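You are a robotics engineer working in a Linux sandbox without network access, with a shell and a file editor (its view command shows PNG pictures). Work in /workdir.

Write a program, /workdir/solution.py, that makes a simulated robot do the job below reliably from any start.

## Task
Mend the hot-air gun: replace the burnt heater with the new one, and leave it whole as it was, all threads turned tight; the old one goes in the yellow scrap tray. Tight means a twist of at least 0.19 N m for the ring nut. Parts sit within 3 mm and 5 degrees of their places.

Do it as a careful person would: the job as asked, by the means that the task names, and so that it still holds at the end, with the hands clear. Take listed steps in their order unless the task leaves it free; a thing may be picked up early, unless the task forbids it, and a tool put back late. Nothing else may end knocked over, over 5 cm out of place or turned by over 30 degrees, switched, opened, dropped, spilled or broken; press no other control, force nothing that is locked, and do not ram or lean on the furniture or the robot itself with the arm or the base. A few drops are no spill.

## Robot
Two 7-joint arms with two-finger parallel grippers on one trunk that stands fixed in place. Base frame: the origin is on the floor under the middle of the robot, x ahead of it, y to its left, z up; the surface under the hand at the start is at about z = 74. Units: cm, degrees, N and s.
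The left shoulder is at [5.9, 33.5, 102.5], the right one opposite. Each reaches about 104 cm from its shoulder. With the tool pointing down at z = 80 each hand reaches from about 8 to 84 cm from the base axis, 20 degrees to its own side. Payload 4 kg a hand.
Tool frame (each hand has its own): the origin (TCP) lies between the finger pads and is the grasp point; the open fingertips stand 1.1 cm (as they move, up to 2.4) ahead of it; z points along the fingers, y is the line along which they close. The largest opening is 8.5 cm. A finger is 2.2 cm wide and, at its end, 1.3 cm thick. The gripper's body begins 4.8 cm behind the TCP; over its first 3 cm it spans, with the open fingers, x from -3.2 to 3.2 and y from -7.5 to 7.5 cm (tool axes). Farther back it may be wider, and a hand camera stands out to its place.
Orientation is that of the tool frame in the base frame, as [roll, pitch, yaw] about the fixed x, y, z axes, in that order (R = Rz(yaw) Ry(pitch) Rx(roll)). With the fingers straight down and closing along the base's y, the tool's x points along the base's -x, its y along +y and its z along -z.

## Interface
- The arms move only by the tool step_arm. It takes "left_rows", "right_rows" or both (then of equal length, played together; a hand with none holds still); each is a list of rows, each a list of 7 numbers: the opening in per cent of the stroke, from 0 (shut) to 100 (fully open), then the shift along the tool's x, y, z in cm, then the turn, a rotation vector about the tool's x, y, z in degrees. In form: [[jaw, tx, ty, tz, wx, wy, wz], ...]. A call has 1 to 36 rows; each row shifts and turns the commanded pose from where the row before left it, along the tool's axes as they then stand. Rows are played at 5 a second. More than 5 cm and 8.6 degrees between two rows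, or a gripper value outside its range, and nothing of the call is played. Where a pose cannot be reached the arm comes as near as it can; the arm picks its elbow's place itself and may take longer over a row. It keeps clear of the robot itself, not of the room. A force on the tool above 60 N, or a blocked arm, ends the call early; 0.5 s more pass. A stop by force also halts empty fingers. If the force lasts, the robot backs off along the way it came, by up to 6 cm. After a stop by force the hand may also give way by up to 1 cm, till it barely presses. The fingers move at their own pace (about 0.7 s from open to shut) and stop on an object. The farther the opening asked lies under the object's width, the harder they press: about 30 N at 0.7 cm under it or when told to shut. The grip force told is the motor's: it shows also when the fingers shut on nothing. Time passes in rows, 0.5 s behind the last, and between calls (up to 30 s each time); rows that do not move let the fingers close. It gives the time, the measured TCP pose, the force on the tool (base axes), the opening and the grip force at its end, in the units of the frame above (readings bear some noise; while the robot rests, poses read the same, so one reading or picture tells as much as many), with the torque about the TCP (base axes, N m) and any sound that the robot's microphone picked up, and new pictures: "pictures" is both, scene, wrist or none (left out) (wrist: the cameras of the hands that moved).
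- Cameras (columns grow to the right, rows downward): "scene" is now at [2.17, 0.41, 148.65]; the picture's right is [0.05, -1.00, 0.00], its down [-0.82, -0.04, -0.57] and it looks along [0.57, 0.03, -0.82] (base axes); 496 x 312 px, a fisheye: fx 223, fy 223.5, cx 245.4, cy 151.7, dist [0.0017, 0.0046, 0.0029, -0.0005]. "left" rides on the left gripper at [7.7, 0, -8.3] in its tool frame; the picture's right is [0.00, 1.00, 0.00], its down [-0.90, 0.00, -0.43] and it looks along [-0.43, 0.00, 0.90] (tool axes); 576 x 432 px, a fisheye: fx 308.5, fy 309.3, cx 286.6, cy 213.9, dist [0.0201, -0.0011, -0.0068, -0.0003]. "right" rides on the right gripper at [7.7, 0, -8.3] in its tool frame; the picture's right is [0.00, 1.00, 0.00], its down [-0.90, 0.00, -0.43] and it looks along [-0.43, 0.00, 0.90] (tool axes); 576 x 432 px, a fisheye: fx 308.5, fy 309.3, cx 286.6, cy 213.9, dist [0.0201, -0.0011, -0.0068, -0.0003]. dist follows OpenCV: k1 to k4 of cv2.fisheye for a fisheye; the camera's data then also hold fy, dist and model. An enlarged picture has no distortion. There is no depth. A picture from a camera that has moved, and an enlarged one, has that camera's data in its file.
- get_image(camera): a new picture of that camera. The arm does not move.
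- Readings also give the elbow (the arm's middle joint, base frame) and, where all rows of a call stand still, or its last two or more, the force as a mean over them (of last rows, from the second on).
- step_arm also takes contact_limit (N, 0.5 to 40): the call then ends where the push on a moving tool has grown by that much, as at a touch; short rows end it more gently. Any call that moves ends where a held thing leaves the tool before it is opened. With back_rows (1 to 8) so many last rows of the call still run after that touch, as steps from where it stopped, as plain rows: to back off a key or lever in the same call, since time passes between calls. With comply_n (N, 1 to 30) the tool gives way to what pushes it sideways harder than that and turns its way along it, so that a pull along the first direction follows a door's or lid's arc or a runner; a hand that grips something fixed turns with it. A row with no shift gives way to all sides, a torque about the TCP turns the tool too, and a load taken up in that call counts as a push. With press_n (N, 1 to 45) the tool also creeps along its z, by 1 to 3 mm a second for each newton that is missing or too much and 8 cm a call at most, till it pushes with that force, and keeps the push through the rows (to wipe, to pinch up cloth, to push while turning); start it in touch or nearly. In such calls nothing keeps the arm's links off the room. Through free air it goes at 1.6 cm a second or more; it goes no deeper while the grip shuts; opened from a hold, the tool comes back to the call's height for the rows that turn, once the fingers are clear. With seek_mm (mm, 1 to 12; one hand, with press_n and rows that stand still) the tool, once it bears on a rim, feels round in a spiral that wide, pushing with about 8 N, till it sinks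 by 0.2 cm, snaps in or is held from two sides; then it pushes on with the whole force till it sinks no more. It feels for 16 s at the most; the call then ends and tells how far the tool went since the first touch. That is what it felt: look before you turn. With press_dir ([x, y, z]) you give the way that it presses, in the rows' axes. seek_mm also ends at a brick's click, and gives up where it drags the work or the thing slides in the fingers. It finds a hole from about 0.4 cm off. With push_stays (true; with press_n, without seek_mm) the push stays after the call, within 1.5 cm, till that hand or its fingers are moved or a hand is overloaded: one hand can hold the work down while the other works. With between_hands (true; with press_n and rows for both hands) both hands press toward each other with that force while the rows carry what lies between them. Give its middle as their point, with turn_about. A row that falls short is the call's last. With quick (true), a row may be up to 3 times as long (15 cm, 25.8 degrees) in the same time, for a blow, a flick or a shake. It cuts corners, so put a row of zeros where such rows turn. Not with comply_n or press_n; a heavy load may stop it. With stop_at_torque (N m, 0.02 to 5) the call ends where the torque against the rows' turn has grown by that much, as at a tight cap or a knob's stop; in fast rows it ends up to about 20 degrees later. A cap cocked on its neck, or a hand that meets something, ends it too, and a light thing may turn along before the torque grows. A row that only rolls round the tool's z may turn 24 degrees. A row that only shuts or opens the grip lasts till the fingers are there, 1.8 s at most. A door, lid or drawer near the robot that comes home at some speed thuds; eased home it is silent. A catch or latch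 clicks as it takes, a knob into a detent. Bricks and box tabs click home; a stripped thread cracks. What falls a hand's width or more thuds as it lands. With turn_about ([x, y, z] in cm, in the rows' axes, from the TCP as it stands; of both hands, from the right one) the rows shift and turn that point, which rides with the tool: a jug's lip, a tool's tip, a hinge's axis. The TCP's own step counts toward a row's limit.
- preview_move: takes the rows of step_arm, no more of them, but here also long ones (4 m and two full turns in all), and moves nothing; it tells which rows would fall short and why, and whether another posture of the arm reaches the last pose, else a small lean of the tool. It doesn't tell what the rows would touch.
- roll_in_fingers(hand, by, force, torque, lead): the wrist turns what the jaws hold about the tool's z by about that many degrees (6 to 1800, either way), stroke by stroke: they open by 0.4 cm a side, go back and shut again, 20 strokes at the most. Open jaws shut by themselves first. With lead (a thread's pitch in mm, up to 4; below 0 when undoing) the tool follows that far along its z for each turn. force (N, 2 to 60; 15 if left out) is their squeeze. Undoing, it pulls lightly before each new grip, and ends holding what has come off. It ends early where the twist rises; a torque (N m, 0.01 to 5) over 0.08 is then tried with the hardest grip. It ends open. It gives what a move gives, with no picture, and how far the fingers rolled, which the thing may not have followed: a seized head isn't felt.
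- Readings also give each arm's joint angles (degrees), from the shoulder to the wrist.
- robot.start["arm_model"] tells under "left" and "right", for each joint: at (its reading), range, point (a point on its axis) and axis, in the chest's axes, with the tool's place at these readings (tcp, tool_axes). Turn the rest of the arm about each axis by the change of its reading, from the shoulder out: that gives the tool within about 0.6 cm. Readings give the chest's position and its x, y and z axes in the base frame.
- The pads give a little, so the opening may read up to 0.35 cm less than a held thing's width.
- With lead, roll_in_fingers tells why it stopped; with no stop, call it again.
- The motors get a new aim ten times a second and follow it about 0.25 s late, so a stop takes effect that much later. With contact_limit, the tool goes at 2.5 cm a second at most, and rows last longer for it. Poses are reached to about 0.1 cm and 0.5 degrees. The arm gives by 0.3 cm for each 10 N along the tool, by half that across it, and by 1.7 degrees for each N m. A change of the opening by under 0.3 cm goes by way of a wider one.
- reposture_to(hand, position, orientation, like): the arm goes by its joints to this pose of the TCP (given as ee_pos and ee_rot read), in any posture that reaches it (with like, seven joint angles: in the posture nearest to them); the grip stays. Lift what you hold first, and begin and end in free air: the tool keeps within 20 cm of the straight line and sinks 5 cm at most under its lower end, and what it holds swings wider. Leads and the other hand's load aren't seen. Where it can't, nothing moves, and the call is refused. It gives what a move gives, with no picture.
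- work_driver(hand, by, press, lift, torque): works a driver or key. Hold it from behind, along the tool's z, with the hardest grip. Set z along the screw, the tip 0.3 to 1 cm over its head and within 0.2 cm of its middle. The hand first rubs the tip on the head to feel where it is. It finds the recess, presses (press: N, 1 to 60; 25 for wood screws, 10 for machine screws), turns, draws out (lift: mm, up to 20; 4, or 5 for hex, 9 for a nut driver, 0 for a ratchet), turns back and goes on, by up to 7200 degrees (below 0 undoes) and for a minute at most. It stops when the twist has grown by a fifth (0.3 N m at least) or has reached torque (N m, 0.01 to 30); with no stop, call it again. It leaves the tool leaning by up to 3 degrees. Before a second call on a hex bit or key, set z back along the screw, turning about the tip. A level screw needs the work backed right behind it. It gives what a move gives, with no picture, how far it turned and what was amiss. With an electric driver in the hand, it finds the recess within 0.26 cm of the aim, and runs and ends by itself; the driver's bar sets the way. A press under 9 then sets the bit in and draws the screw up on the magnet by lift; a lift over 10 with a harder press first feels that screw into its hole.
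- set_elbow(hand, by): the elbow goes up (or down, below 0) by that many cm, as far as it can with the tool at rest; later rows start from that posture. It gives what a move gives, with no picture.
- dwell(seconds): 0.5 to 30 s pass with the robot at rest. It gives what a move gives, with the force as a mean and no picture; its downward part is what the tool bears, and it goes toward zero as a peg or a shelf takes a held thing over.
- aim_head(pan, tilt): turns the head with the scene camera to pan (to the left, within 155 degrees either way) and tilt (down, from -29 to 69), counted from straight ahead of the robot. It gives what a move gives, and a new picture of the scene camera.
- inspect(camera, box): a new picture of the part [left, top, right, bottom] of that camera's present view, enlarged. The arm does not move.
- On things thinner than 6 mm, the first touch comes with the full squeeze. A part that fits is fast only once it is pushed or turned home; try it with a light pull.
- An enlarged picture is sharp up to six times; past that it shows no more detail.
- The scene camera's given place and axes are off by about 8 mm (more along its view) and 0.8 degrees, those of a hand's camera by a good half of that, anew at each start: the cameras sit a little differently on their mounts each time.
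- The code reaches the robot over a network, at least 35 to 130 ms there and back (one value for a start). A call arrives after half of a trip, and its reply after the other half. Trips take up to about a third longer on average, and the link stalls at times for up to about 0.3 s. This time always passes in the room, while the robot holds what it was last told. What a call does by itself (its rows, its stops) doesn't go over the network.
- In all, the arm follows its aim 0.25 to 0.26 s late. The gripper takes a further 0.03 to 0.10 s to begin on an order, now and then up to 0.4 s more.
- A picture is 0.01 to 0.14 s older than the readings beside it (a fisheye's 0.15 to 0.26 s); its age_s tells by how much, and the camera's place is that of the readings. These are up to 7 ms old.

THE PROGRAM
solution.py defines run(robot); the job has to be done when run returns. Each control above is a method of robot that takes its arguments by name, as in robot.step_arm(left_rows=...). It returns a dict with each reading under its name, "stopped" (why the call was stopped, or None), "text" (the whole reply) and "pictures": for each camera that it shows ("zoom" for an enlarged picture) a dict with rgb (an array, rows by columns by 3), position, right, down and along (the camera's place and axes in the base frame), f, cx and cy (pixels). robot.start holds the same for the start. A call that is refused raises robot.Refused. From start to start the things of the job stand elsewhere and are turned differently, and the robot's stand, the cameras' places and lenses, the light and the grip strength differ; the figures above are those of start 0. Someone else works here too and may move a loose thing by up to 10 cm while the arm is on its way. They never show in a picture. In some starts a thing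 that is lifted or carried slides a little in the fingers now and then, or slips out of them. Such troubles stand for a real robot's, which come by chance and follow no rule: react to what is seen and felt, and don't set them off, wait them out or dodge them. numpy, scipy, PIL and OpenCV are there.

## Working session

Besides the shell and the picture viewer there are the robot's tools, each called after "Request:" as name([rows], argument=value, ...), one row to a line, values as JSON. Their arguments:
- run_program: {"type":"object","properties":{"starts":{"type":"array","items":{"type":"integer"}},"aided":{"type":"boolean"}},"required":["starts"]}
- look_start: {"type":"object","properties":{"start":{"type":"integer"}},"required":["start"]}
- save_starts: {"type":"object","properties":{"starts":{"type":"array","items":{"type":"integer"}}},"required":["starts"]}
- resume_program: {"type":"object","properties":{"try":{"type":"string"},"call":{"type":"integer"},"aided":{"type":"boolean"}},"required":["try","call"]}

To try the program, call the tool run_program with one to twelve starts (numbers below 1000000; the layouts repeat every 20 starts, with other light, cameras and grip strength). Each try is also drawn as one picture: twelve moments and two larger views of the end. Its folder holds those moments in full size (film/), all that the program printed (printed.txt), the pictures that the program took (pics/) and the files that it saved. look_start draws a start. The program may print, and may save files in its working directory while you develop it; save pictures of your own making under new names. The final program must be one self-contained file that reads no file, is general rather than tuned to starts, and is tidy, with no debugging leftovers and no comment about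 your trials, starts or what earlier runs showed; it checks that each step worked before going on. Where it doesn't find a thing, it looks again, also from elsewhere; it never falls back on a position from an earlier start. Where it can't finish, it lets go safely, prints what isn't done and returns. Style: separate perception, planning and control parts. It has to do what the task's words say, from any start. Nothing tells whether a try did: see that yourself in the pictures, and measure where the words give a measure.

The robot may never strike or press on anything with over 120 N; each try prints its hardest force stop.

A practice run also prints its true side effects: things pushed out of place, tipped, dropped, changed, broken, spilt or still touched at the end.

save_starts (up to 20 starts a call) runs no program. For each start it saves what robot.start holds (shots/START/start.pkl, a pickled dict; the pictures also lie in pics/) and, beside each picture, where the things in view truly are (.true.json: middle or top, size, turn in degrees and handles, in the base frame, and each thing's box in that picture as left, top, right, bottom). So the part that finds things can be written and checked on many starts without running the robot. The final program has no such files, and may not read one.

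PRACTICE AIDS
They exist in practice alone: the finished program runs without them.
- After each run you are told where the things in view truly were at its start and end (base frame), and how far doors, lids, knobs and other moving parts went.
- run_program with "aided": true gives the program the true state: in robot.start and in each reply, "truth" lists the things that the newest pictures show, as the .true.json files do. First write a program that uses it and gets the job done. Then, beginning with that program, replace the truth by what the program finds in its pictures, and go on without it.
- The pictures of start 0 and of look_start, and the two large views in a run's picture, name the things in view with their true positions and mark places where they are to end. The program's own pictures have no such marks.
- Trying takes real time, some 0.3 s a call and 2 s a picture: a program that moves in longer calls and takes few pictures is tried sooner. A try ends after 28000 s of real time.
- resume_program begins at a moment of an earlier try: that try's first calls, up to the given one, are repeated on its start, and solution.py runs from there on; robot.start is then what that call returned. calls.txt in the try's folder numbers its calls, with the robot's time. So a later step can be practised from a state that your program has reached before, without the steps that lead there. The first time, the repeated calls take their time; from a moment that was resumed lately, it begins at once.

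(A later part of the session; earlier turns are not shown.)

```bash
cd /workdir && cat src/40_planning.py src/50_control.py
```

```text
# ======================================================================================
# Planning
# ======================================================================================
FULL_GAP = 8.5
SIDE_DIP = 20           # how far the hand points down when it holds an upright part
STAND_OFF = 7.0         # the hand looks at a part from this far back before it takes it


class Part:
    """A loose part of the gun.

    grip: height of the grasp over its foot; seat: height of its foot over the neck when it is home;
    engage: how far it slides down over or into its mate; skirt: how far it reaches under its foot when carried;
    bulk: (height, radius) of balls that cover it.
    """

    def __init__(self, name, shape, width, grip, seat, engage, bulk, skirt=0.0):
        self.name, self.shape, self.width, self.grip = name, shape, width, grip
        self.seat, self.engage, self.skirt, self.bulk = seat, engage, skirt, np.array(bulk, float)

    def balls(self, pose):
        return np.c_[pose.p + self.bulk[:, :1] * pose.R[:, 2], self.bulk[:, 1]]


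def rod(radius, length):
    return [(h, radius) for h in np.linspace(radius, length - 0.6 * radius, int(length / radius) + 1)]


BARREL_SET = Part("barrel", BARREL, 2.7, 4.6, 0.0, 6.2, [(1.0, 2.2)] + rod(1.4, 9) + [(9.8, 0.6)], skirt=NUT_HANG)
MICA_HOOD = Part("mica hood", HOOD, 2.2, 4.4, 0.0, 6.0, rod(1.1, 6.2))
OLD_ELEMENT = Part("burnt heater", BURNT_HEATER, 1.7, 6.0, -SOCKET_DEPTH, SOCKET_DEPTH, rod(0.85, 7.8))
NEW_ELEMENT = Part("new heater", NEW_HEATER, 1.7, 6.0, -SOCKET_DEPTH, SOCKET_DEPTH, rod(0.85, 7.8))


def hand_boxes(gap):
    """Middles and half sizes, in tool axes, of boxes that cover the hand at that opening."""
    tip, half = 2.4 - 1.3 * (gap / FULL_GAP) ** 2, gap / 2
    spans = [((-1.1, side * half, tip - 3.8), (1.1, side * (half + 1.3), tip)) for side in (-1, 1)]
    spans += [((-1.9, side * half, -4.8), (1.9, side * (half + 3.2), tip - 3.6)) for side in (-1, 1)]
    wide = 6.3 + 1.2 * gap / FULL_GAP
    spans += [((-2.2, -wide, -9.5), (2.2, wide, -4.8)), ((-3.5, -3.8, -12), (3.5, 3.8, -4.8)),
              ((-4.4, -4.4, -33), (4.4, 4.4, -12)), ((3, -2.4, -12), (10, 2.4, -6.6))]
    first, second = np.array(spans, float).transpose(1, 0, 2)
    return (first + second) / 2, np.abs(second - first) / 2


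BOX_CORNERS = np.array(list(itertools.product((-1, 1), repeat=3)))


def ring(centre, radius, size):
    count = int(2 * np.pi * radius / size) + 1
    return np.array([[*(centre + radius * towards(a)), size] for a in np.linspace(0, 360, count, endpoint=False)])


class Bench:
    """What is known of the bench: the fixed things, and where each loose part is."""

    def __init__(self, neck):
        self.neck = np.array(neck, float)       # middle of the neck's top
        self.level = self.neck[2] - NECK_HEIGHT  # height of the mat
        self.mat = self.leaflet = self.tray = self.rack = None
        self.places = {}                        # part: its pose, unless it is in the hand

    @property
    def centre(self):
        return self.neck * FLAT + self.level * UP

    def balls(self, but=(), places=None):
        """Balls (x, y, z, radius) that cover everything that stands on the bench."""
        c = self.centre
        balls = [ring(c, 4.6, 0.8), ring(c + 3.4 * UP, 3.3, 1.0), ring(c + 5.6 * UP, 2.2, 1.1)]
        balls.append([[*(c + h * UP), 2.0] for h in np.arange(7, NECK_HEIGHT - 1, 1.3)])
        if self.rack is not None:
            balls += [ring(self.rack * FLAT + self.level * UP, 2.3, 0.7), [[*(self.rack + 0.4 * UP), 1.7]]]
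        if self.tray is not None:
            x, y = TRAY.half - 0.2
            corners = [(x, y), (-x, y), (-x, -y), (x, -y), (x, y)]
            edge = np.concatenate([np.linspace(a, b, 20) for a, b in zip(corners, corners[1:])])
            for height in (TRAY.height - 0.2, 1.0):
                balls.append(np.c_[self.tray.outward(np.c_[edge, np.full(len(edge), height)]), np.full(len(edge), 0.2)])
        balls += [part.balls(pose) for part, pose in {**self.places, **(places or {})}.items() if part not in but]
        return np.concatenate(balls)

    def room(self, tool, gap, balls, load=None, floor=True):
        """The least distance from the hand, and from the load (its balls in tool axes), to anything."""
        middles, halves = hand_boxes(gap)
        local = tool.inward(balls[:, :3])
        beyond = np.abs(local[:, None] - middles) - halves
        outside = np.linalg.norm(np.maximum(beyond, 0), axis=2) + np.minimum(beyond.max(2), 0)
        room = (outside - balls[:, 3:]).min()
        corners = tool.outward(middles[:, None] + halves[:, None] * BOX_CORNERS)
        room = min(room, corners[0 if floor else 2:, :, 2].min() - self.level)
        if self.leaflet is not None:
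            x, _, z = self.leaflet.inward(corners.reshape(-1, 3)).T
            room = min(room, (x + 0.25 * z).min())
        if load is not None:
            room = min(room, (np.linalg.norm(local[:, None] - load[:, :3], axis=2) - balls[:, 3:] - load[:, 3]).min())
            if floor:
                room = min(room, (tool.outward(load[:, :3])[:, 2] - load[:, 3]).min() - self.level)
        return float(room)

    def on_mat(self, point):
        """How far inside the mat's edge the point lies."""
        return cv2.pointPolygonTest(self.mat, (float(point[0]), float(point[1])), True)


class Reach:
    """Judges how comfortably the arm reaches a pose."""

    def __init__(self, start, side):
        model = start["arm_model"][side]
        joints = np.array(model["point"], float)
        self.shoulder = np.array(start["chest position"]) + joints[1] @ np.array(start["chest axes"])
        self.upper, self.fore, self.hand = np.linalg.norm(np.diff([*joints[1::2], model["tcp"]], axis=0), axis=1)

    def ease(self, tool):
        """Degrees left to the nearest joint's end, with the best elbow that stays high; under 0 is out of reach."""
        span = tool.along(-self.hand) - self.shoulder
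        length = np.linalg.norm(span)
        cosine = (length ** 2 - self.upper ** 2 - self.fore ** 2) / (2 * self.upper * self.fore)
        if abs(cosine) >= 1:
            return -30 * abs(cosine)
        bend = np.degrees(np.arccos(cosine))
        way = span / length
        left = unit(np.cross(UP, way))
        out = (self.upper ** 2 - self.fore ** 2 + length ** 2) / (2 * length)
        swivel = np.radians([0, 20, 40, 60])[:, None]
        elbow = out * way + np.sqrt(self.upper ** 2 - out ** 2) * (np.cos(swivel) * np.cross(way, left) + np.sin(swivel) * left)
        forearm = unit(span - elbow) @ tool.R
        pitch = np.degrees(np.arccos(np.clip(forearm[:, 2], -1, 1)))
        twist = -np.degrees(np.arctan2(forearm[:, 1], -forearm[:, 0]))
        twist = np.abs(twist) if attitude_angles(tool.R)[1] > 60 else twist
        return float(min((bend - 12) * 0.7, 142 - bend, np.minimum(115 - pitch, twist - 8).max()))


def side_grasp(part, foot, azimuth, dip=SIDE_DIP):
    """The tool's pose that holds an upright part standing there."""
    return Pose(foot + part.grip * UP, attitude(azimuth, dip))


def placing(held, foot, azimuth):
    """The tool's pose that stands the held part (its pose in tool axes) upright on that spot."""
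    R = attitude(azimuth, SIDE_DIP)
    axis = R @ held.R[:, 2]
    lean = np.degrees(np.arccos(np.clip(axis[2], -1, 1)))
    if lean > 0.8:
        R = turn(unit(np.cross(axis, UP)) * lean) @ R
    return Pose(foot - R @ held.p, R)


def backed(tool, distance=STAND_OFF):
    return Pose(tool.along(-distance), tool.R)


def working_gap(part):
    return part.width + 2.6


def plan_swing(bench, reach):
    """The azimuths between which the hand swings to turn the nut."""
    nut = bench.neck + 0.6 * UP
    balls = bench.balls(but=list(bench.places))
    balls = balls[balls[:, 2] < bench.level + 9]
    usable = [az for az in range(40, 136, 2)
              if reach.ease(Pose(nut, attitude(az, SIDE_DIP))) > 6
              and bench.room(Pose(nut, attitude(az, SIDE_DIP)), 5.6, balls) > 1.5]
    if len(usable) < 8:
        raise Failure("the hand has no room to turn the nut")
    high = min(usable[-1], max(usable[0], 60) + 50)
    return max(usable[0], high - 50), high


def plan_usual_azimuth(bench, reach):
    """The azimuth that suits both the gun and the new heater's rack, so that parts are carried without a turn."""
    def merit(azimuth):
        grasps = [side_grasp(NEW_ELEMENT, foot, azimuth) for foot in (bench.rack, bench.neck)]
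        return min(22, *(reach.ease(pose) for grasp in grasps for pose in (grasp, backed(grasp)))) - 0.1 * abs(azimuth - 88)

    return max(range(70, 111, 3), key=merit)


def grasp_merit(bench, reach, part, foot, azimuth, balls):
    """The least room, and the least ease, of the hand while it comes down, takes or leaves an upright part."""
    grasp = side_grasp(part, foot, azimuth)
    poses = [grasp, backed(grasp), backed(grasp, STAND_OFF / 2), grasp.shifted(6 * UP), backed(grasp).shifted(6 * UP)]
    ease = min(reach.ease(pose) for pose in poses)
    return (min(bench.room(pose, working_gap(part), balls) for pose in poses) if ease > 0 else -9), ease


def plan_azimuth(bench, reach, part, foot, usual):
    """From where the hand takes an upright part: the usual azimuth if it will do, else the nearest that does."""
    balls = bench.balls(but=[part])
    choices = sorted(usual + np.arange(-90, 91, 10), key=lambda azimuth: abs(azimuth - usual))
    for least in (1.0, 0.3):
        for azimuth in choices:
            room, ease = grasp_merit(bench, reach, part, foot, azimuth, balls)
            if room > least and ease > 5 * least:
                return azimuth
    raise Failure(f"the hand can't get at the {part.name}")


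def plan_parking(bench, reach, part, usual, later=(), avoid=()):
    """A free spot on the mat for the part, and the hand's azimuth there.

    later: (tool pose, gap) that have to stay free while it stands there; avoid: spots that didn't do.
    """
    balls = bench.balls(but=[part])
    low = balls[balls[:, 2] - balls[:, 3] < bench.level + 12]
    options = []
    for spot in bench.centre + lattice((21, 21, 0), (1.5, 1.5, 1)):
        free = (np.linalg.norm((low[:, :3] - spot) * FLAT, axis=1) - low[:, 3]).min() - part.bulk[:, 1].max()
        inside = bench.on_mat(spot) - part.bulk[:, 1].max()
        if free < 1.2 or inside < 0.4 or any(np.linalg.norm(spot - other) < 4 for other in avoid):
            continue
        spare = min((bench.room(tool, gap, part.balls(Pose(spot))) for tool, gap in later), default=9)
        merit = min(free, 3) + min(inside, 2) + 2 * min(spare, 2) - 0.08 * np.linalg.norm(spot - bench.centre)
        options += [(merit - 0.03 * abs(swing), spot, usual + swing) for swing in (0, -15, 15, -30, 30)]
    best = None
    for merit, foot, azimuth in sorted(options, key=lambda option: -option[0]):
        if best and merit + 6 < best[0]:
            break
        room, ease = grasp_merit(bench, reach, part, foot, azimuth, balls)
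        merit += 2 * min(room, 2) + 0.1 * min(ease, 20)
        if room > 0.8 and ease > 6 and (best is None or merit > best[0]):
            best = merit, foot, azimuth
    if best is None:
        raise Failure(f"there is no room on the mat for the {part.name}")
    return best[1:]


def plan_laying(bench, reach, part, held, count=6):
    """Poses of the tool that lay the held part down in the tray, the best first."""
    balls = bench.balls(but=[part])
    rim = np.abs(bench.tray.inward(balls[:, :3]) - [0, 0, 1.5]).dot(np.diag(1 / np.r_[TRAY.half, 1.0])).max(1) < 1
    load = part.balls(held)
    gap = part.width + 0.9
    middles, halves = hand_boxes(part.width)
    tips = (middles[:2, None] + halves[:2, None] * BOX_CORNERS).reshape(-1, 3)
    length_way = bearing(bench.tray.R[:, 0])
    options = []
    for end, skew, dip, bank in itertools.product((0, 180), range(-30, 31, 10), range(70, 121, 10), range(-30, 31, 10)):
        azimuth = (length_way + end + skew + 30) % 360 - 30
        R = attitude(azimuth, dip, bank)
        body = load[:, :3] @ R.T
        lowest = min((body[:, 2] - load[:, 3]).min(), (tips @ R.T)[:, 2].min())
        fall = body[:, 2].mean() - part.width / 2 - lowest
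        tool = Pose(bench.tray.along(TRAY.floor - lowest) - body.mean(0) * FLAT, R)
        ease = min(reach.ease(tool), reach.ease(tool.shifted(12 * UP)))
        if ease > 3 and fall < 2.1 and -15 < azimuth < 290:
            cost = 1.2 * fall + 0.02 * abs(skew) + 0.02 * abs(bank) + 0.002 * abs(azimuth - 90) - 0.1 * min(ease, 20)
            options.append((cost, tool))
    shifts = lattice((1.2, 0.8, 0), (1.2, 0.8, 1)) @ bench.tray.R.T
    plans = []
    for cost, middle in sorted(options, key=lambda option: option[0]):
        if len(plans) >= count and cost - 5 > plans[count - 1][0]:
            break
        for tool in (middle.shifted(shift) for shift in shifts):
            inside = bench.room(tool, gap, balls[rim], load, floor=False)
            if inside < 0.25:
                continue
            around = min(bench.room(tool.shifted(lift * UP), gap, balls[~rim], load, floor=False) for lift in (0, 4, 8))
            if around > 0.4:
                plans.append((cost - 3 * min(inside, 0.7) - 1.5 * min(around, 2), tool))
        plans.sort(key=lambda plan: plan[0])
    return [tool for _, tool in plans[:count]]


def glide(start, goal, step=3.0, swing=8.0):
    """Poses, a row apart, from start (left out) to goal. The hand turns far about the vertical only pointing down."""
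    first, last = attitude_angles(start.R), attitude_angles(goal.R)
    knots = [first, last]
    if abs(first[0] - last[0]) > 45 and min(first[1], last[1]) < 60 < max(first[1], last[1]):
        knots.insert(1, np.array([first[0] if first[1] < last[1] else last[0], 85, 0]))
    sums = np.r_[0, np.cumsum(np.abs(np.diff(knots, axis=0)).sum(1) + 1e-6)]
    count = max(1, int(np.ceil(np.linalg.norm(goal.p - start.p) / step)))
    while True:
        poses = [Pose(start.p + t * (goal.p - start.p),
                      attitude(*(np.interp(t * sums[-1], sums, column) for column in np.transpose(knots))))
                 for t in np.linspace(0, 1, count + 1)]
        widest = max(np.linalg.norm(turn_between(a.R, b.R)) for a, b in zip(poses, poses[1:]))
        if widest <= swing:
            return poses[1:]
        count = max(count + 1, int(count * widest / swing))


def plan_route(bench, reach, start, goal, gap, load=None, but=()):
    """Corners of the lowest way to the goal (up, across, down) that keeps hand and load clear of things."""
    balls = bench.balls(but=but)
    best = None
    for height in np.arange(min(start.p[2], goal.p[2]), bench.level + 42, 2.0):
        first, second = (pose.shifted(max(height - pose.p[2], 0) * UP) for pose in (start, goal))
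        across = glide(first, second, step=1.5)
        ends = min(bench.room(pose, gap, balls, load) for pose in (start, goal))
        room = min(bench.room(pose, gap, balls, load) for pose in across)
        corners = [pose for pose, end in ((first, start), (second, goal)) if pose.p[2] > end.p[2] + 0.1] + [goal]
        if room > np.clip(ends - 0.2, 1.0, 2.0):
            return corners
        if best is None or room > best[0]:
            best = room, corners
    if best[0] < 0:
        raise Failure("the hand finds no clear way")
    return best[1]


# ======================================================================================
# Control: one hand and the cameras
# ======================================================================================
class Hand:
    """One arm with its gripper. Rows are steps from the commanded pose, so that pose is followed here."""

    def __init__(self, robot, side):
        self.robot, self.side = robot, side
        self.read(robot.start)
        self.aim, self.trust, self.gap = self.pose, 1, min(self.opening, FULL_GAP)

    def read(self, reply):
        self.reply = reply
        angles = reply[f"{self.side}_ee_rot"]
        self.pose = Pose(reply[f"{self.side}_ee_pos"], Rotation.from_euler("xyz", angles, degrees=True).as_matrix())
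        self.force, self.torque = np.array(reply[f"{self.side}_force"]), np.array(reply[f"{self.side}_torque"])
        self.opening, self.elbow = reply[f"{self.side}_opening"], np.array(reply[f"{self.side}_elbow"])

    def rows(self, poses, gaps):
        return [[float(v) for v in (np.clip(100 * gap / FULL_GAP, 0, 100), *a.inward(b.p), *turn_between(a.R, b.R))]
                for a, b, gap in zip([self.aim] + poses, poses, gaps)]

    def play(self, poses, gaps=None, **options):
        """Goes through the poses, a row each. True if it came to the last one."""
        gaps = gaps or [self.gap] * len(poses)
        for first in range(0, len(poses), 36):
            batch = poses[first:first + 36]
            rows = self.rows(batch, gaps[first:])
            self.read(self.robot.step_arm(**{f"{self.side}_rows": rows}, pictures="none", **options))
            self.gap = gaps[first + len(batch) - 1]
            miss = self.pose.p - batch[-1].p
            twist = turn_between(batch[-1].R, self.pose.R)
            if self.reply["stopped"] or np.linalg.norm(miss) > 0.7 or np.linalg.norm(twist) > 3:
                self.aim, self.trust = self.pose, 1
                return False
            if np.abs(np.array(rows)[:, 1:]).max() > 1e-6:
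                self.trust = min(self.trust + 1, 8)
                self.aim = Pose(batch[-1].p + miss / self.trust, batch[-1].R @ turn(twist / self.trust))
        return True

    def move(self, *corners, step=3.0, gap=None, **options):
        """Goes in straight lines by way of the corners, and rests a moment at each."""
        poses = [self.aim]
        for corner in corners:
            if np.linalg.norm(turn_between(poses[-1].R, corner.R)) < 0.3:
                corner = Pose(corner.p, poses[-1].R)
            poses += glide(poses[-1], corner, step)
            poses.append(poses[-1])
        return self.play(poses[1:], [self.gap if gap is None else gap] * (len(poses) - 1), **options)

    def can_follow(self, *corners):
        """Asks the robot whether the whole way is in reach."""
        poses = [self.aim]
        for corner in corners:
            poses += glide(poses[-1], corner, step=12, swing=20)
        rows = self.rows(poses[1:], [self.gap] * len(poses))
        return "short" not in self.robot.preview_move(**{f"{self.side}_rows": rows})["text"]

    def set_gap(self, gap):
        self.play([self.aim], [gap])

    def raise_elbow(self, least):
        if self.elbow[2] < least:
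            try:
                self.read(self.robot.set_elbow(hand=self.side, by=float(least + 8 - self.elbow[2])))
            except self.robot.Refused:
                return
            self.aim, self.trust = self.pose, 1


class Cameras:
    """Takes pictures with the head's camera and with that of the working hand."""

    def __init__(self, robot, hand):
        self.robot, self.hand = robot, hand
        self.lens = robot.start["pictures"][hand.side]
        self.head = robot.start["pictures"]["scene"]
        self.rig = hand.pose.inverse() @ View(self.lens).given
        self.mount = np.zeros(6)

    def tool_at(self, view):
        """Where the tool was when the hand's camera took this picture."""
        return view.given @ self.rig.inverse()

    def from_tool(self, tool):
        """The view, without a picture, of the hand's camera at that pose of the tool."""
        eye = tool @ self.rig
        return View({**self.lens, "position": eye.p, **dict(zip(("right", "down", "along"), eye.R.T))}, self.mount)

    def wide(self):
        side = self.hand.side
        return View(self.robot.get_image(camera=side)["pictures"][side], self.mount)

    def aim_head(self, pan, tilt):
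        self.head = self.robot.aim_head(pan=pan, tilt=tilt)["pictures"]["scene"]

    def enlarged(self, camera, whole, points, margin):
        """A square part of the whole view that holds the points with margin cm round them; None if they don't show."""
        points = np.array(points)
        pixels = whole.project(points)
        if not whole.shows(pixels.mean(0), 10):
            return None
        pads = np.array([[margin * whole.scale(point)] for point in points])
        low, high = (pixels - pads).min(0), (pixels + pads).max(0)
        size = np.array(whole.rgb.shape[1::-1])
        half = np.clip((high - low).max() / 2, size[0] / 12, size[1] / 2 - 1)
        middle = np.clip((low + high) / 2, half, size - half)
        box = [int(v) for v in (*(middle - half), *(middle + half))]
        return self.robot.inspect(camera=camera, box=box)["pictures"]["zoom"]

    def close(self, points, margin):
        picture = self.enlarged(self.hand.side, self.from_tool(self.hand.pose), points, margin)
        return picture and View(picture, self.mount)

    def close_from_head(self, points, margin):
        picture = self.enlarged("scene", View(self.head), points, margin)
        return picture and View(picture)

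    def upright(self, shape, foot, reach=1.0, **options):
        """Looks for an upright shape near that place. Gives its sighting if it is there."""
        view = self.close([foot + shape.height * UP, foot + shape.hull[0, 0] * UP + 0.25 * shape.height * UP],
                          shape.radius + reach + 0.3)
        sighting = view and sight_upright(view, shape, foot, reach, **options)
        return sighting if sighting and sighting.quality > GOOD_FIT else None
```

```bash
cd /workdir && cat src/60_job.py; cat dev/hooks.py
```

```text
# ======================================================================================
# Control: the job
# ======================================================================================
NUT_WIDTH, NUT_GRIP, NUT_GAP = 4.3, 3.5, 5.7
TIGHT_TORQUE = 0.42     # N m; safely over the 0.19 that is asked, far under what the fingers can pass on
SURVEY = [((-5, 4, 19), 15, 95), ((-3, 8, 19), 90, 85), ((-1, 7, 19), 160, 75),
          ((-3, 12, 17), 95, 75), ((-2, 14, 11.5), 88, 45), ((0, 10, 6.5), 85, 20)]


class Job:
    def __init__(self, robot):
        self.robot = robot
        self.hand, self.idle = Hand(robot, "left"), Hand(robot, "right")
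        self.cameras, self.reach = Cameras(robot, self.hand), Reach(robot.start, "left")
        self.bench = None
        self.part = self.held = None    # what the hand holds, and its pose in tool axes
        self.azimuths = {}              # part: from where it was set down

    # ---------------------------------------------------------------- looking round
    def find_gun(self):
        """Rough place of the gun's neck, from the head's camera."""
        level = 75.0
        for pan, tilt in ((0, 55), (-25, 52), (25, 52), (0, 40), (0, 67)):
            self.cameras.aim_head(pan, tilt)
            whole = View(self.cameras.head)
            middle = whole.cast(whole.centre, level + NECK_HEIGHT)
            view = self.cameras.close_from_head([middle], 29)
            for foot in sweep(view, BARREL, middle, 30, count=3):
                close = self.cameras.close_from_head([foot + BARREL.middle * UP], 8)
                if close and sight_upright(close, BARREL, foot, 0.8, depth=2.4).quality > GOOD_FIT:
                    return foot
        raise Failure("the gun is nowhere to be seen")

    def survey(self):
        """Looks at the bench from all round, which also tells how the hand's camera really sits."""
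        hand, cameras = self.hand, self.cameras
        self.idle.move(Pose([32, -28, 123], FINGERS_DOWN))
        neck = self.find_gun()
        sightings, overviews = [], []
        for index, (offset, azimuth, dip) in enumerate(SURVEY):
            hand.move(Pose(neck + offset, attitude(azimuth, dip)))
            if index == 3:
                continue
            if index in (0, 2):
                overviews.append(cameras.wide().picture)
            sighting = cameras.upright(BARREL, neck, 1.8 if sightings else 3.2, depth=2.4, step=0.12)
            if sighting:
                sightings.append(sighting)
                neck = np.mean([s.pose.p for s in sightings], 0)
        if len(sightings) < 3:
            raise Failure("the hand's camera doesn't see the gun clearly")
        cameras.mount, (neck,) = calibrate([sightings])
        bench = self.bench = Bench(neck)
        bench.places = {part: Pose(neck + part.seat * UP) for part in (BARREL_SET, MICA_HOOD, OLD_ELEMENT)}
        self.nut_home = self.nut_height()
        overviews = [View(picture, cameras.mount) for picture in overviews]
        for view in overviews:
            mat, leaflet = find_mat_and_leaflet(view, bench.centre)
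            bench.mat = mat if bench.mat is None else bench.mat
            bench.leaflet = bench.leaflet or leaflet
        if bench.mat is None:
            raise Failure("the mat doesn't show")
        self.find_tray(overviews)
        self.find_standing(NEW_ELEMENT, bench.centre + RACK_HEIGHT * UP, overviews[0])
        bench.rack = bench.places[NEW_ELEMENT].p
        self.usual = plan_usual_azimuth(bench, self.reach)
        self.swing = plan_swing(bench, self.reach)

    def overviews(self):
        """Wide pictures of the bench from high up, one viewpoint after the other."""
        for offset, azimuth, dip in (((-2, 9, 20), 88, 75), ((-5, 4, 20), 15, 95), ((-1, 7, 20), 160, 75)):
            self.travel(Pose(self.bench.neck + offset, attitude(azimuth, dip)))
            yield self.cameras.wide()

    def find_tray(self, views=()):
        def best_of(views):
            sightings = [find_tray(view, self.bench.centre) for view in views]
            return max((s for s in sightings if s), key=lambda s: s.quality, default=None)

        best = best_of(views)
        later = self.overviews()
        while not best or best.quality < 0.6:
            view = next(later, None)
            if view is None:
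                raise Failure("the scrap tray is nowhere to be seen")
            best = best_of([view])
        self.bench.tray = Pose(best.pose.p, turn([0, 0, bearing(best.pose.R[:, 0])]))

    def find_standing(self, part, centre, first_view=None):
        """Searches the bench for the part, standing with its foot level with centre."""
        for view in itertools.chain([first_view] if first_view else [], self.overviews()):
            for foot in sweep(view, part.shape, centre, 25, count=3):
                sighting = self.cameras.upright(part.shape, foot, 0.8)
                if sighting and sighting.quality > 0.7:
                    self.bench.places[part] = Pose(sighting.pose.p)
                    return
        raise Failure(f"the {part.name} is nowhere to be seen")

    def nut_height(self):
        """Height of the nut's lower edge over the neck's top."""
        neck = self.bench.neck
        view = self.cameras.close([neck + 1.5 * UP, neck - UP], 3.5)
        sighting = Sighting(view, NUT, Pose(neck - 0.8 * UP))
        sighting.search(lattice((0.15, 0.15, 1.0), (0.05, 0.05, 0.05)), 0.05)
        sighting.refine([0.1, 0.1, 1, 0.3, 0.3, 1], prior=Pose(neck))
        return sighting.pose.p[2] - neck[2]

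    def check_hold(self):
        """Looks how the part sits in the fingers now."""
        part, pose = self.part, self.hand.pose @ self.held
        if abs(self.hand.opening - part.width) > 0.5:
            raise Failure(f"the {part.name} has left the hand")
        view = self.cameras.close([pose.along(part.shape.height), pose.p], part.shape.radius + 1.2)
        tool = self.cameras.tool_at(view)
        sighting = sight_held(view, tool, part, self.held)
        if sighting.quality > 0.45:
            self.held = tool.inverse() @ sighting.pose

    # ---------------------------------------------------------------- moving
    def route(self, goal, gap=None):
        load = self.part and self.part.balls(self.held)
        gap = self.part.width if self.part else max(self.hand.gap, gap or 0)
        return plan_route(self.bench, self.reach, self.hand.aim, goal, gap, load)

    def travel(self, goal, gap=None):
        if not self.hand.move(*self.route(goal, gap), gap=gap):
            if self.part:
                self.check_hold()
            raise Failure("the arm was stopped on its way")
        self.hand.raise_elbow(self.bench.level + 22)

    def lower(self, goal, force=3.0):
        """Goes down to the goal and a little farther, till it touches. Gives how far over the goal that was."""
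        self.hand.move(goal.shifted(-0.6 * UP), step=0.4, contact_limit=force)
        return self.hand.pose.p[2] - goal.p[2]

    def let_go(self, gap):
        part, self.part = self.part, None
        self.bench.places[part] = Pose((self.hand.pose @ self.held).p)
        self.hand.set_gap(gap)

    # ---------------------------------------------------------------- handling parts
    def take(self, part, shallow=0.0):
        """Grips an upright part from the side."""
        hand, bench = self.hand, self.bench
        for _ in range(5):
            foot = bench.places[part].p
            azimuth = plan_azimuth(bench, self.reach, part, foot, self.azimuths.get(part, self.usual))
            self.travel(backed(side_grasp(part, foot, azimuth)), working_gap(part))
            sighting = self.cameras.upright(part.shape, foot, 1.5)
            if not sighting:
                self.find_standing(part, bench.centre * FLAT + foot[2] * UP)
                continue
            bench.places[part] = Pose(sighting.pose.p)
            if np.linalg.norm(sighting.pose.p - foot) > 0.8:
                continue
            grasp = backed(side_grasp(part, sighting.pose.p, azimuth), shallow)
            if hand.move(grasp, step=0.5, contact_limit=4):
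                hand.set_gap(part.width - 0.8)
                if abs(hand.opening - part.width) < 0.4:
                    self.part, self.held = part, hand.pose.inverse() @ bench.places.pop(part)
                    self.held.p[1] = 0
                    return
            hand.set_gap(working_gap(part))
            hand.move(backed(grasp))
        raise Failure(f"the {part.name} could not be gripped")

    def lift(self, height):
        self.hand.move(self.hand.aim.shifted(height * UP), step=1.0)
        self.check_hold()

    def park(self, later=()):
        """Stands the held part on a free spot of the mat."""
        part, tried = self.part, []
        for _ in range(4):
            spot, azimuth = plan_parking(self.bench, self.reach, part, self.usual, later, tried)
            hover = (part.skirt + 1.5) * UP
            self.travel(placing(self.held, spot + hover, azimuth))
            self.check_hold()
            goal = placing(self.held, spot, azimuth)
            self.hand.move(goal.shifted(hover))
            if self.lower(goal) < 0.45:
                self.let_go(working_gap(part))
                self.azimuths[part] = azimuth
                self.hand.move(backed(self.hand.aim), step=1.5)
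                sighting = self.cameras.upright(part.shape, spot, 1.5)
                if not sighting:
                    raise Failure(f"the {part.name} doesn't stand where it was set down")
                self.bench.places[part] = Pose(sighting.pose.p)
                return
            tried.append(spot)
            self.lift(3)
        raise Failure(f"the {part.name} could not be set down")

    def fit(self, mate):
        """Slides the held part down into or over its mate, whose axis stands at that point."""
        part, hand = self.part, self.hand
        home = mate * FLAT + (self.bench.neck[2] + part.seat) * UP
        hover = (part.engage + part.skirt + 1.0) * UP
        self.travel(placing(self.held, home + hover, self.usual))
        for attempt in range(10):
            self.check_hold()
            trial = 0.0 if attempt < 2 else 0.12 + 0.1 * (attempt > 5)
            goal = placing(self.held, home + trial * towards(90 * attempt + 45 * (attempt > 5)), self.usual)
            hand.move(goal.shifted(hover), step=0.5)
            left = self.lower(goal)
            if 0.25 < left < part.engage - 0.7:
                left = self.lower(Pose(hand.aim.p * FLAT + goal.p[2] * UP, hand.aim.R), force=6.0)
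            if left < 0.25:
                self.let_go(working_gap(part))
                hand.move(backed(hand.aim), step=1.5)
                sighting = self.cameras.upright(part.shape, home, 1.0, depth=1.2)
                if not sighting or abs(sighting.pose.p[2] - home[2]) > 0.3:
                    raise Failure(f"the {part.name} doesn't sit in its place")
                self.bench.places[part] = Pose(sighting.pose.p)
                return sighting.pose.p
            hand.move(Pose(hand.aim.p * FLAT + (goal.p + hover)[2] * UP, hand.aim.R), step=1.0)
        raise Failure(f"the {part.name} doesn't go into its place")

    def discard(self):
        """Lays the held part down in the scrap tray."""
        part, hand, bench = self.part, self.hand, self.bench
        for _ in range(5):
            goals = plan_laying(bench, self.reach, part, self.held)
            goal = next((g for g in goals if hand.can_follow(*self.route(g.shifted(12 * UP)), g)), None)
            if goal is None:
                raise Failure("the hand can't get into the scrap tray")
            self.travel(goal.shifted(12 * UP))
            tray, held = bench.tray, self.held
            self.check_hold()
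            self.find_tray([self.cameras.wide()])
            skew = (bearing(bench.tray.R[:, 0]) - bearing(tray.R[:, 0]) + 90) % 180 - 90
            slid = np.linalg.norm(self.held.along(part.shape.middle) - held.along(part.shape.middle))
            if np.linalg.norm((bench.tray.p - tray.p) * FLAT) > 0.6 or abs(skew) > 5 or slid > 0.5:
                continue
            goal = goal.shifted((bench.tray.p - tray.p) * FLAT)
            hand.move(goal.shifted(3.5 * UP), step=1.5, contact_limit=5)
            if self.lower(goal.shifted(-0.6 * UP), force=2.0) < 1.2:
                self.let_go(part.width + 0.9)
                del bench.places[part]
                hand.move(hand.aim.shifted(14 * UP), step=1.5)
                self.cameras.wide()
                return
            hand.move(goal.shifted(12 * UP))
        raise Failure(f"the {part.name} could not be laid in the tray")

    # ---------------------------------------------------------------- the ring nut
    def at_nut(self, azimuth):
        return Pose(self.bench.neck + 0.65 * UP, attitude(azimuth, SIDE_DIP))

    def go_to_nut(self, azimuth):
        self.travel(backed(self.at_nut(azimuth), 8), NUT_GAP)
        if not self.hand.move(self.at_nut(azimuth), step=0.5, contact_limit=5):
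            raise Failure("something is in the way at the nut")

    def regrip_nut(self, azimuth):
        """Opens, swings to the azimuth and grips the nut."""
        hand = self.hand
        poses = [hand.aim] + glide(hand.aim, self.at_nut(azimuth), swing=8.5)
        hand.play(poses + poses[-1:], [NUT_GAP] * len(poses) + [NUT_GRIP])
        if abs(hand.opening - NUT_WIDTH) > 0.5:
            raise Failure("the nut is not between the fingers")

    def leave_nut(self):
        self.hand.set_gap(NUT_GAP)
        self.hand.move(self.at_nut(self.usual))
        self.hand.move(backed(self.hand.aim, 8), step=1.5)

    def undo_nut(self, angle):
        low, high = self.swing
        self.go_to_nut(self.usual)
        for _ in range(int(np.ceil(angle / (high - low)))):
            self.regrip_nut(low)
            self.hand.play(glide(self.hand.aim, self.at_nut(high), swing=8.5))
        self.leave_nut()

    def tighten_nut(self):
        """Turns the nut on till the twist holds. Gives that twist."""
        hand, (low, high) = self.hand, self.swing
        self.go_to_nut(self.usual)
        for _ in range(int(2 * 360 * NUT_TRAVEL / THREAD_PITCH / (high - low))):
            self.regrip_nut(high)
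            rest = hand.torque[2]
            if hand.play(glide(hand.aim, self.at_nut(low), swing=8.5), stop_at_torque=0.2):
                continue
            for azimuth in np.arange(attitude_angles(hand.aim.R)[0], low, -2.5)[1:]:
                hand.play([self.at_nut(azimuth)])
                if hand.torque[2] > TIGHT_TORQUE:
                    twist = hand.torque[2]
                    self.leave_nut()
                    return twist
                if hand.torque[2] < 0.08:
                    break
        raise Failure("the nut doesn't come tight")

    def take_barrel_off(self):
        """Undoes the nut till the barrel lifts off and the handle stays."""
        angle = 360 * NUT_TRAVEL / THREAD_PITCH + 90
        ribs = [self.bench.neck - 4.5 * UP]
        for _ in range(5):
            self.undo_nut(angle)
            self.take(BARREL_SET)
            start, before = self.hand.aim, self.cameras.close_from_head(ribs, 5)
            self.hand.move(start.shifted(1.2 * UP), step=0.4)
            after = self.cameras.close_from_head(ribs, 5)
            rows = [ribs_row(view) for view in (before, after)]
            pixels = before.project(np.array([ribs[0], ribs[0] + 1.2 * UP]))[:, 1]
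            if None in rows or rows[0] - rows[1] < 0.5 * (pixels[0] - pixels[1]):
                self.lift(BARREL_SET.engage + BARREL_SET.skirt)
                return
            self.lower(start)
            self.let_go(working_gap(BARREL_SET))
            self.hand.move(backed(self.hand.aim), step=1.5)
            angle = 200
        raise Failure("the nut doesn't come free")

    # ---------------------------------------------------------------- the whole
    def later_poses(self):
        """What the hand still has to do on the bench while the barrel and the hood stand there."""
        bench = self.bench
        grasp = side_grasp(NEW_ELEMENT, bench.rack, self.usual)
        held = backed(side_grasp(OLD_ELEMENT, np.zeros(3), self.usual), 0.8).inverse()
        poses = [(pose, working_gap(NEW_ELEMENT)) for pose in (grasp, backed(grasp))]
        return poses + [(pose, 2.6) for pose in plan_laying(bench, self.reach, OLD_ELEMENT, held, 1)]

    def sight_neck(self):
        self.travel(backed(side_grasp(NEW_ELEMENT, self.bench.neck - SOCKET_DEPTH * UP, self.usual)))
        sighting = self.cameras.upright(NECK, self.bench.neck, 0.6)
        return sighting.pose.p if sighting else self.bench.neck

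    def work(self):
        self.survey()
        later = self.later_poses()
        self.take_barrel_off()
        self.park(later)
        self.take(MICA_HOOD)
        self.lift(MICA_HOOD.engage + 1.2)
        self.park(later)
        self.take(OLD_ELEMENT, shallow=0.8)
        self.lift(SOCKET_DEPTH + 1.5)
        self.discard()
        mate = self.sight_neck()
        for part in (NEW_ELEMENT, MICA_HOOD, BARREL_SET):
            self.take(part)
            self.lift(3)
            mate = self.fit(mate)
        self.bench.neck = mate * FLAT + self.bench.neck[2] * UP
        twist = self.tighten_nut()
        self.travel(Pose(self.bench.neck + SURVEY[-1][0], attitude(*SURVEY[-1][1:])))
        print("twist", twist, "nut", self.nut_height(), self.nut_home)
        self.travel(Pose(self.bench.neck + (-3, 18, 22), attitude(85, 50)))


def run(robot):
    job = Job(robot)
    try:
        job.work()
    except Failure as failure:
        print("Not done:", failure)


# ---- development hooks
np.set_printoptions(precision=2, suppress=True, linewidth=200)
_TRUTH = {}
_NAMES = {id(BARREL): ('steel barrel', 3.85), id(HOOD): ('mica hood', 3.1), id(NEW_HEATER): ('new heater', 3.9), id(BURNT_HEATER): ('burnt heater', 3.9), id(NECK): ('hot-air gun handle', -6.6)}
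class _Spy:
    def __init__(s, robot): s.r = robot; s.start = robot.start; s.Refused = robot.Refused; s.n = 0; s.t = 0
    def __getattr__(s, name):
        def call(**kw):
            r = getattr(s.r, name)(**kw); s.n += 1; s.t = r.get('t', s.t)
            if r.get('truth'): _TRUTH.clear(); _TRUTH.update({t['name']: t for t in r['truth']})
            extra = [l for l in r['text'].split('\n') if not l.startswith(('t:', 'left_', 'right_', 'chest', 'head pan', 'truth', 'left joints allow', 'right joints allow')) and l.strip()]
            if extra and name in ('step_arm', 'preview_move', 'set_elbow', 'dwell'):
                e = ' '.join(extra).replace('(left hand): ', '').replace('; the commanded pose is now the measured one', '').replace('the force on the tool changed by as much as', 'contact').replace('stopped in ', '')
                _log(f'   !{name} {e[:230]}', r.get('left_ee_pos', ''), r.get('left_force', ''), r.get('left_opening', ''))
            return r
        return call
def _log(*a): print(f'[{_S.n} {_S.t:.0f}]', *a)
def _err(shape, pose):
    name, h = _NAMES[id(shape)]; t = _TRUTH.get(name)
    return f"err {pose.along(h) - t['centre']} tilt {pose.lean:.1f}/{t.get('tilt')}" if t and 'centre' in t else f'at {pose.p} lean {pose.lean:.1f}'
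def _wrap(cls, name, after):
    f = getattr(cls, name)
    def g(self, *a, **k):
        r = f(self, *a, **k); after(self, r, *a, **k); return r
    setattr(cls, name, g)
_su = sight_upright
def sight_upright(view, shape, foot, *a, **k):
    s = _su(view, shape, foot, *a, **k); _log('  see', _NAMES[id(shape)][0], f'q {s.quality:.2f} off {s.pose.p - foot}', _err(shape, s.pose)); return s
_sh = sight_held
def sight_held(view, tool, part, held):
    s = _sh(view, tool, part, held); h = tool.inverse() @ s.pose
    _log('  held', part.name, f'q {s.quality:.2f} grip {h.along(part.grip)} slid {h.p - held.p}', _err(part.shape, s.pose)); return s
_rr = ribs_row
def ribs_row(view):
    r = _rr(view); _log('  ribs', r); return r
def _state(self, r, *a, **k): _log(_state.name, r if r is not None else '', self.hand.pose.p, attitude_angles(self.hand.pose.R).round(), 'q', np.round(self.hand.reply['left_joint angles']), 'elbow', self.hand.elbow.round())
for _n in ('take', 'park', 'fit', 'discard', 'undo_nut', 'tighten_nut', 'lower', 'sight_neck'):
    _wrap(Job, _n, lambda self, r, *a, _n=_n, **k: (setattr(_state, 'name', _n), _state(self, r)))
_wrap(Job, 'survey', lambda self, r: _log('survey mount', self.cameras.mount, 'neck', self.bench.neck, 'tray', self.bench.tray.p, round(bearing(self.bench.tray.R[:, 0])), 'leaflet', self.bench.leaflet and (self.bench.leaflet.inward(self.bench.centre)[0].round(1), round(bearing(self.bench.leaflet.R[:, 0]))), 'usual', self.usual, 'swing', self.swing, 'nut', round(self.nut_home, 2)))
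_run = run
def run(robot):
    global _S
    import io, contextlib, traceback, sys
    _S = _Spy(robot); buf = io.StringIO()
    with contextlib.redirect_stdout(buf):
        try: _run(_S)
        except Exception: print(traceback.format_exc())
    open('log.txt', 'w').write(buf.getvalue())
    print('\n'.join(l[:200] for l in buf.getvalue().strip().split('\n')[-2:]))
```

```bash
cd /workdir && ls runs; cat runs/015_start18/log.txt | cut -c1-260 | tail -50; cat dev/lib.py dev/data.py dev/t_plan.py dev/mont.py
```

```text
002_start1
003_start0
004_start0
005_start0
006_start0
007_start0
008_start0
009_start0
010_start0
011_start0
012_start1
012_start3
012_start4
013_start0
013_start12
013_start14
013_start15
013_start18
013_start19
013_start2
013_start4
013_start5
013_start7
013_start8
013_start9
014_start0
015_start0
015_start18
015_start4
015_start5
[4 4]   see steel barrel q 0.88 off [-0.39  0.04  0.43] err [-3.02  0.26  0.58] tilt 0.3/0
[7 13]   see steel barrel q 0.93 off [ 2.71 -0.12  0.63] err [0.05 0.11 0.78] tilt 0.3/0
[9 17]   see steel barrel q 0.89 off [-0.17  0.05 -0.08] err [-0.09  0.15  0.71] tilt 0.3/0
[12 20]   see steel barrel q 0.92 off [-0.22 -0.1   0.01] err [-0.23  0.05  0.75] tilt 0.2/0
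[15 25]   see steel barrel q 0.93 off [ 0.09  0.45 -0.26] err [0.   0.57 0.48] tilt 0.1/0
[17 27]   see steel barrel q 0.93 off [ 0.13  0.42 -0.43] err [0.05 0.66 0.25] tilt 0.3/0
[19 27]   see new heater q 0.97 off [ 0.06 -0.01 -0.21] err [ 0.03 -0.05 -0.2 ] tilt 0.2/0
[19 27] survey mount [-0.03 -0.22  0.59  0.39 -0.1  -0.18] neck [48.36 -2.47 88.61] tray [49.57  8.84 74.85] 2 leaflet (np.float64(15.6), 175) usual 85 swing (56, 96) nut -0.75
[84 205] undo_nut  [48.82  5.02 92.08] [85. 20. -0.] q [-28.  58. -43. 104. -51.  47. 137.] elbow [ 37.  50. 125.]
[86 206]   see steel barrel q 0.95 off [ 0.03 -0.13  0.06] err [ 0.08 -0.06  0.13] tilt 0.6/0
[88 212] take  [48.24 -2.58 93.37] [85. 20.  0.] q [-21.  58. -48. 104. -56.  39. 136.] elbow [ 39.  46. 125.]
[91 214]   ribs 307.95616113744074
[91 214]   ribs 307.75400457665904
[93 216]   held barrel q 0.94 grip [-0.28  0.03 -0.02] slid [-0.19  0.02 -0.04] err [ 0.11 -0.04  0.04] tilt 0.4/0
Not done: there is no room on the mat for the barrel
import sys, glob; sys.path.insert(0, '/workdir/dev')
from data import *
for _f in sorted(glob.glob('/workdir/src/*.py')): exec(compile(open(_f).read(), _f, 'exec'))
np.set_printoptions(precision=2, suppress=True, linewidth=160)
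def draw(s, size=None, pose=None):
    im = s.view.rgb[..., ::-1].copy()
    pts, px, n = s.outline(pose or s.pose)
    for u, v in px: cv2.circle(im, (int(round(u*16)), int(round(v*16))), 16, (0, 0, 255), -1, cv2.LINE_AA, 4)
    if hasattr(s, 'edges') and pose is None:
        for (u, v), m in zip(s.edges, s.misses(s.pose)):
            if abs(m) < 0.035: cv2.circle(im, (int(round(u*16)), int(round(v*16))), 16, (0, 255, 0), -1, cv2.LINE_AA, 4)
    cv2.putText(im, f'{s.quality:.2f}', (5, 20), 0, 0.7, (0, 255, 0), 2)
    return im
def sheet(ims, cols, size, out='/workdir/m.png'):
    ims = [cv2.resize(i, (size, int(i.shape[0]*size/i.shape[1])), interpolation=cv2.INTER_AREA) for i in ims]
    h = max(i.shape[0] for i in ims); M = np.zeros((h*((len(ims)+cols-1)//cols), size*cols, 3), np.uint8)
    for k, i in enumerate(ims): M[k//cols*h:k//cols*h+i.shape[0], k%cols*size:(k%cols+1)*size] = i
    cv2.imwrite(out, M)
import json, cv2, numpy as np, glob, os
def load(path):
    path = path.replace('.png', '')
    d = json.load(open(path + '.json'))
    d = {k: (np.array(v) if isinstance(v, list) else v) for k, v in d.items()}
    d['rgb'] = cv2.imread(path + '.png')[..., ::-1].copy()
    return d
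def things(start):
    out = {}
    for f in glob.glob(f'/workdir/shots/{start%20}/pics/*.true.json'):
        d = json.load(open(f))
        for t in (d if isinstance(d, list) else d.get('things', d)): out[t['name']] = t
    return out
from lib import *
import pickle, time
def bench_for(st, leaf=19.0):
    T = things(st); G = np.array([*T['ring nut']['centre'][:2], 88.6]); t = T['scrap yellow']
    b = Bench(G); b.mat = (G[:2] + np.array([[-14.5, -19.5], [12.6, -19.5], [12.6, 19.5], [-14.5, 19.5]])).astype(np.float32)
    b.leaflet = Pose(b.centre + [leaf, 0, 0], turn([0, 0, 180])); b.tray = Pose([*t['top'][:2], 74.9], turn([0, 0, t['yaw']]))
    b.rack = np.array([*T['new heater']['centre'][:2], 75.3]); b.places = {NEW_ELEMENT: Pose(b.rack), OLD_ELEMENT: Pose(G - 1.8 * UP), MICA_HOOD: Pose(G), BARREL_SET: Pose(G)}
    return b
if __name__ == '__main__':
  reach = Reach(pickle.load(open('/workdir/shots/0/start.pkl', 'rb')), 'left')
  print(reach.shoulder, reach.upper, reach.fore, reach.hand)
  for st in range(20):
    b = bench_for(st); t0 = time.time()
    try: sw = plan_swing(b, reach)
    except Failure as e: sw = str(e)
    az = plan_usual_azimuth(b, reach)
    held = side_grasp(OLD_ELEMENT, b.neck - 1.8 * UP, az); held = backed(held, 0.6).inverse() @ b.places[OLD_ELEMENT]
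    keep = b.places; b.places = {NEW_ELEMENT: keep[NEW_ELEMENT]}
    lay = plan_laying(b, reach, OLD_ELEMENT, held); t1 = time.time(); b.places = keep
    later = [(side_grasp(NEW_ELEMENT, b.rack, az), 4.3), (backed(side_grasp(NEW_ELEMENT, b.rack, az)), 4.3)] + [(l, 2.6) for l in lay[:1]]
    out = []
    for part in (BARREL_SET, MICA_HOOD):
        try:
            foot, a = plan_parking(b, reach, part, az, later); b.places[part] = Pose(foot)
            out.append(f'{(foot - b.centre)[:2]} {a} {np.array(grasp_merit(b, reach, part, foot, a, b.balls(but=[part])))}')
        except Failure as e: out.append(str(e))
    del b.places[OLD_ELEMENT]
    lay = plan_laying(b, reach, OLD_ELEMENT, held)
    print(st, b.neck[:2], sw, az, ' | '.join(out), 'lay', lay and (attitude_angles(lay[0].R).round(), round(reach.ease(lay[0]))), f'{t1-t0:.1f} {time.time()-t1:.1f}')
import sys, cv2, numpy as np, os
def mont(files, out, cols=2, size=None):
    ims=[cv2.imread(f) for f in files]
    if size: ims=[cv2.resize(i,(size,int(i.shape[0]*size/i.shape[1])),interpolation=cv2.INTER_AREA) for i in ims]
    h=max(i.shape[0] for i in ims); w=max(i.shape[1] for i in ims)
    rows=(len(ims)+cols-1)//cols
    M=np.zeros((rows*h,cols*w,3),np.uint8)
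    for k,i in enumerate(ims):
        i=i.copy(); cv2.putText(i,os.path.basename(files[k])[:-4],(4,14),0,0.45,(0,255,0),1)
        M[k//cols*h:k//cols*h+i.shape[0],k%cols*w:k%cols*w+i.shape[1]]=i
    cv2.imwrite(out,M)
if __name__=='__main__':
    cols=int(sys.argv[1]); size=int(sys.argv[2]) or None
    mont(sys.argv[3:],'/workdir/m.png',cols,size)
```

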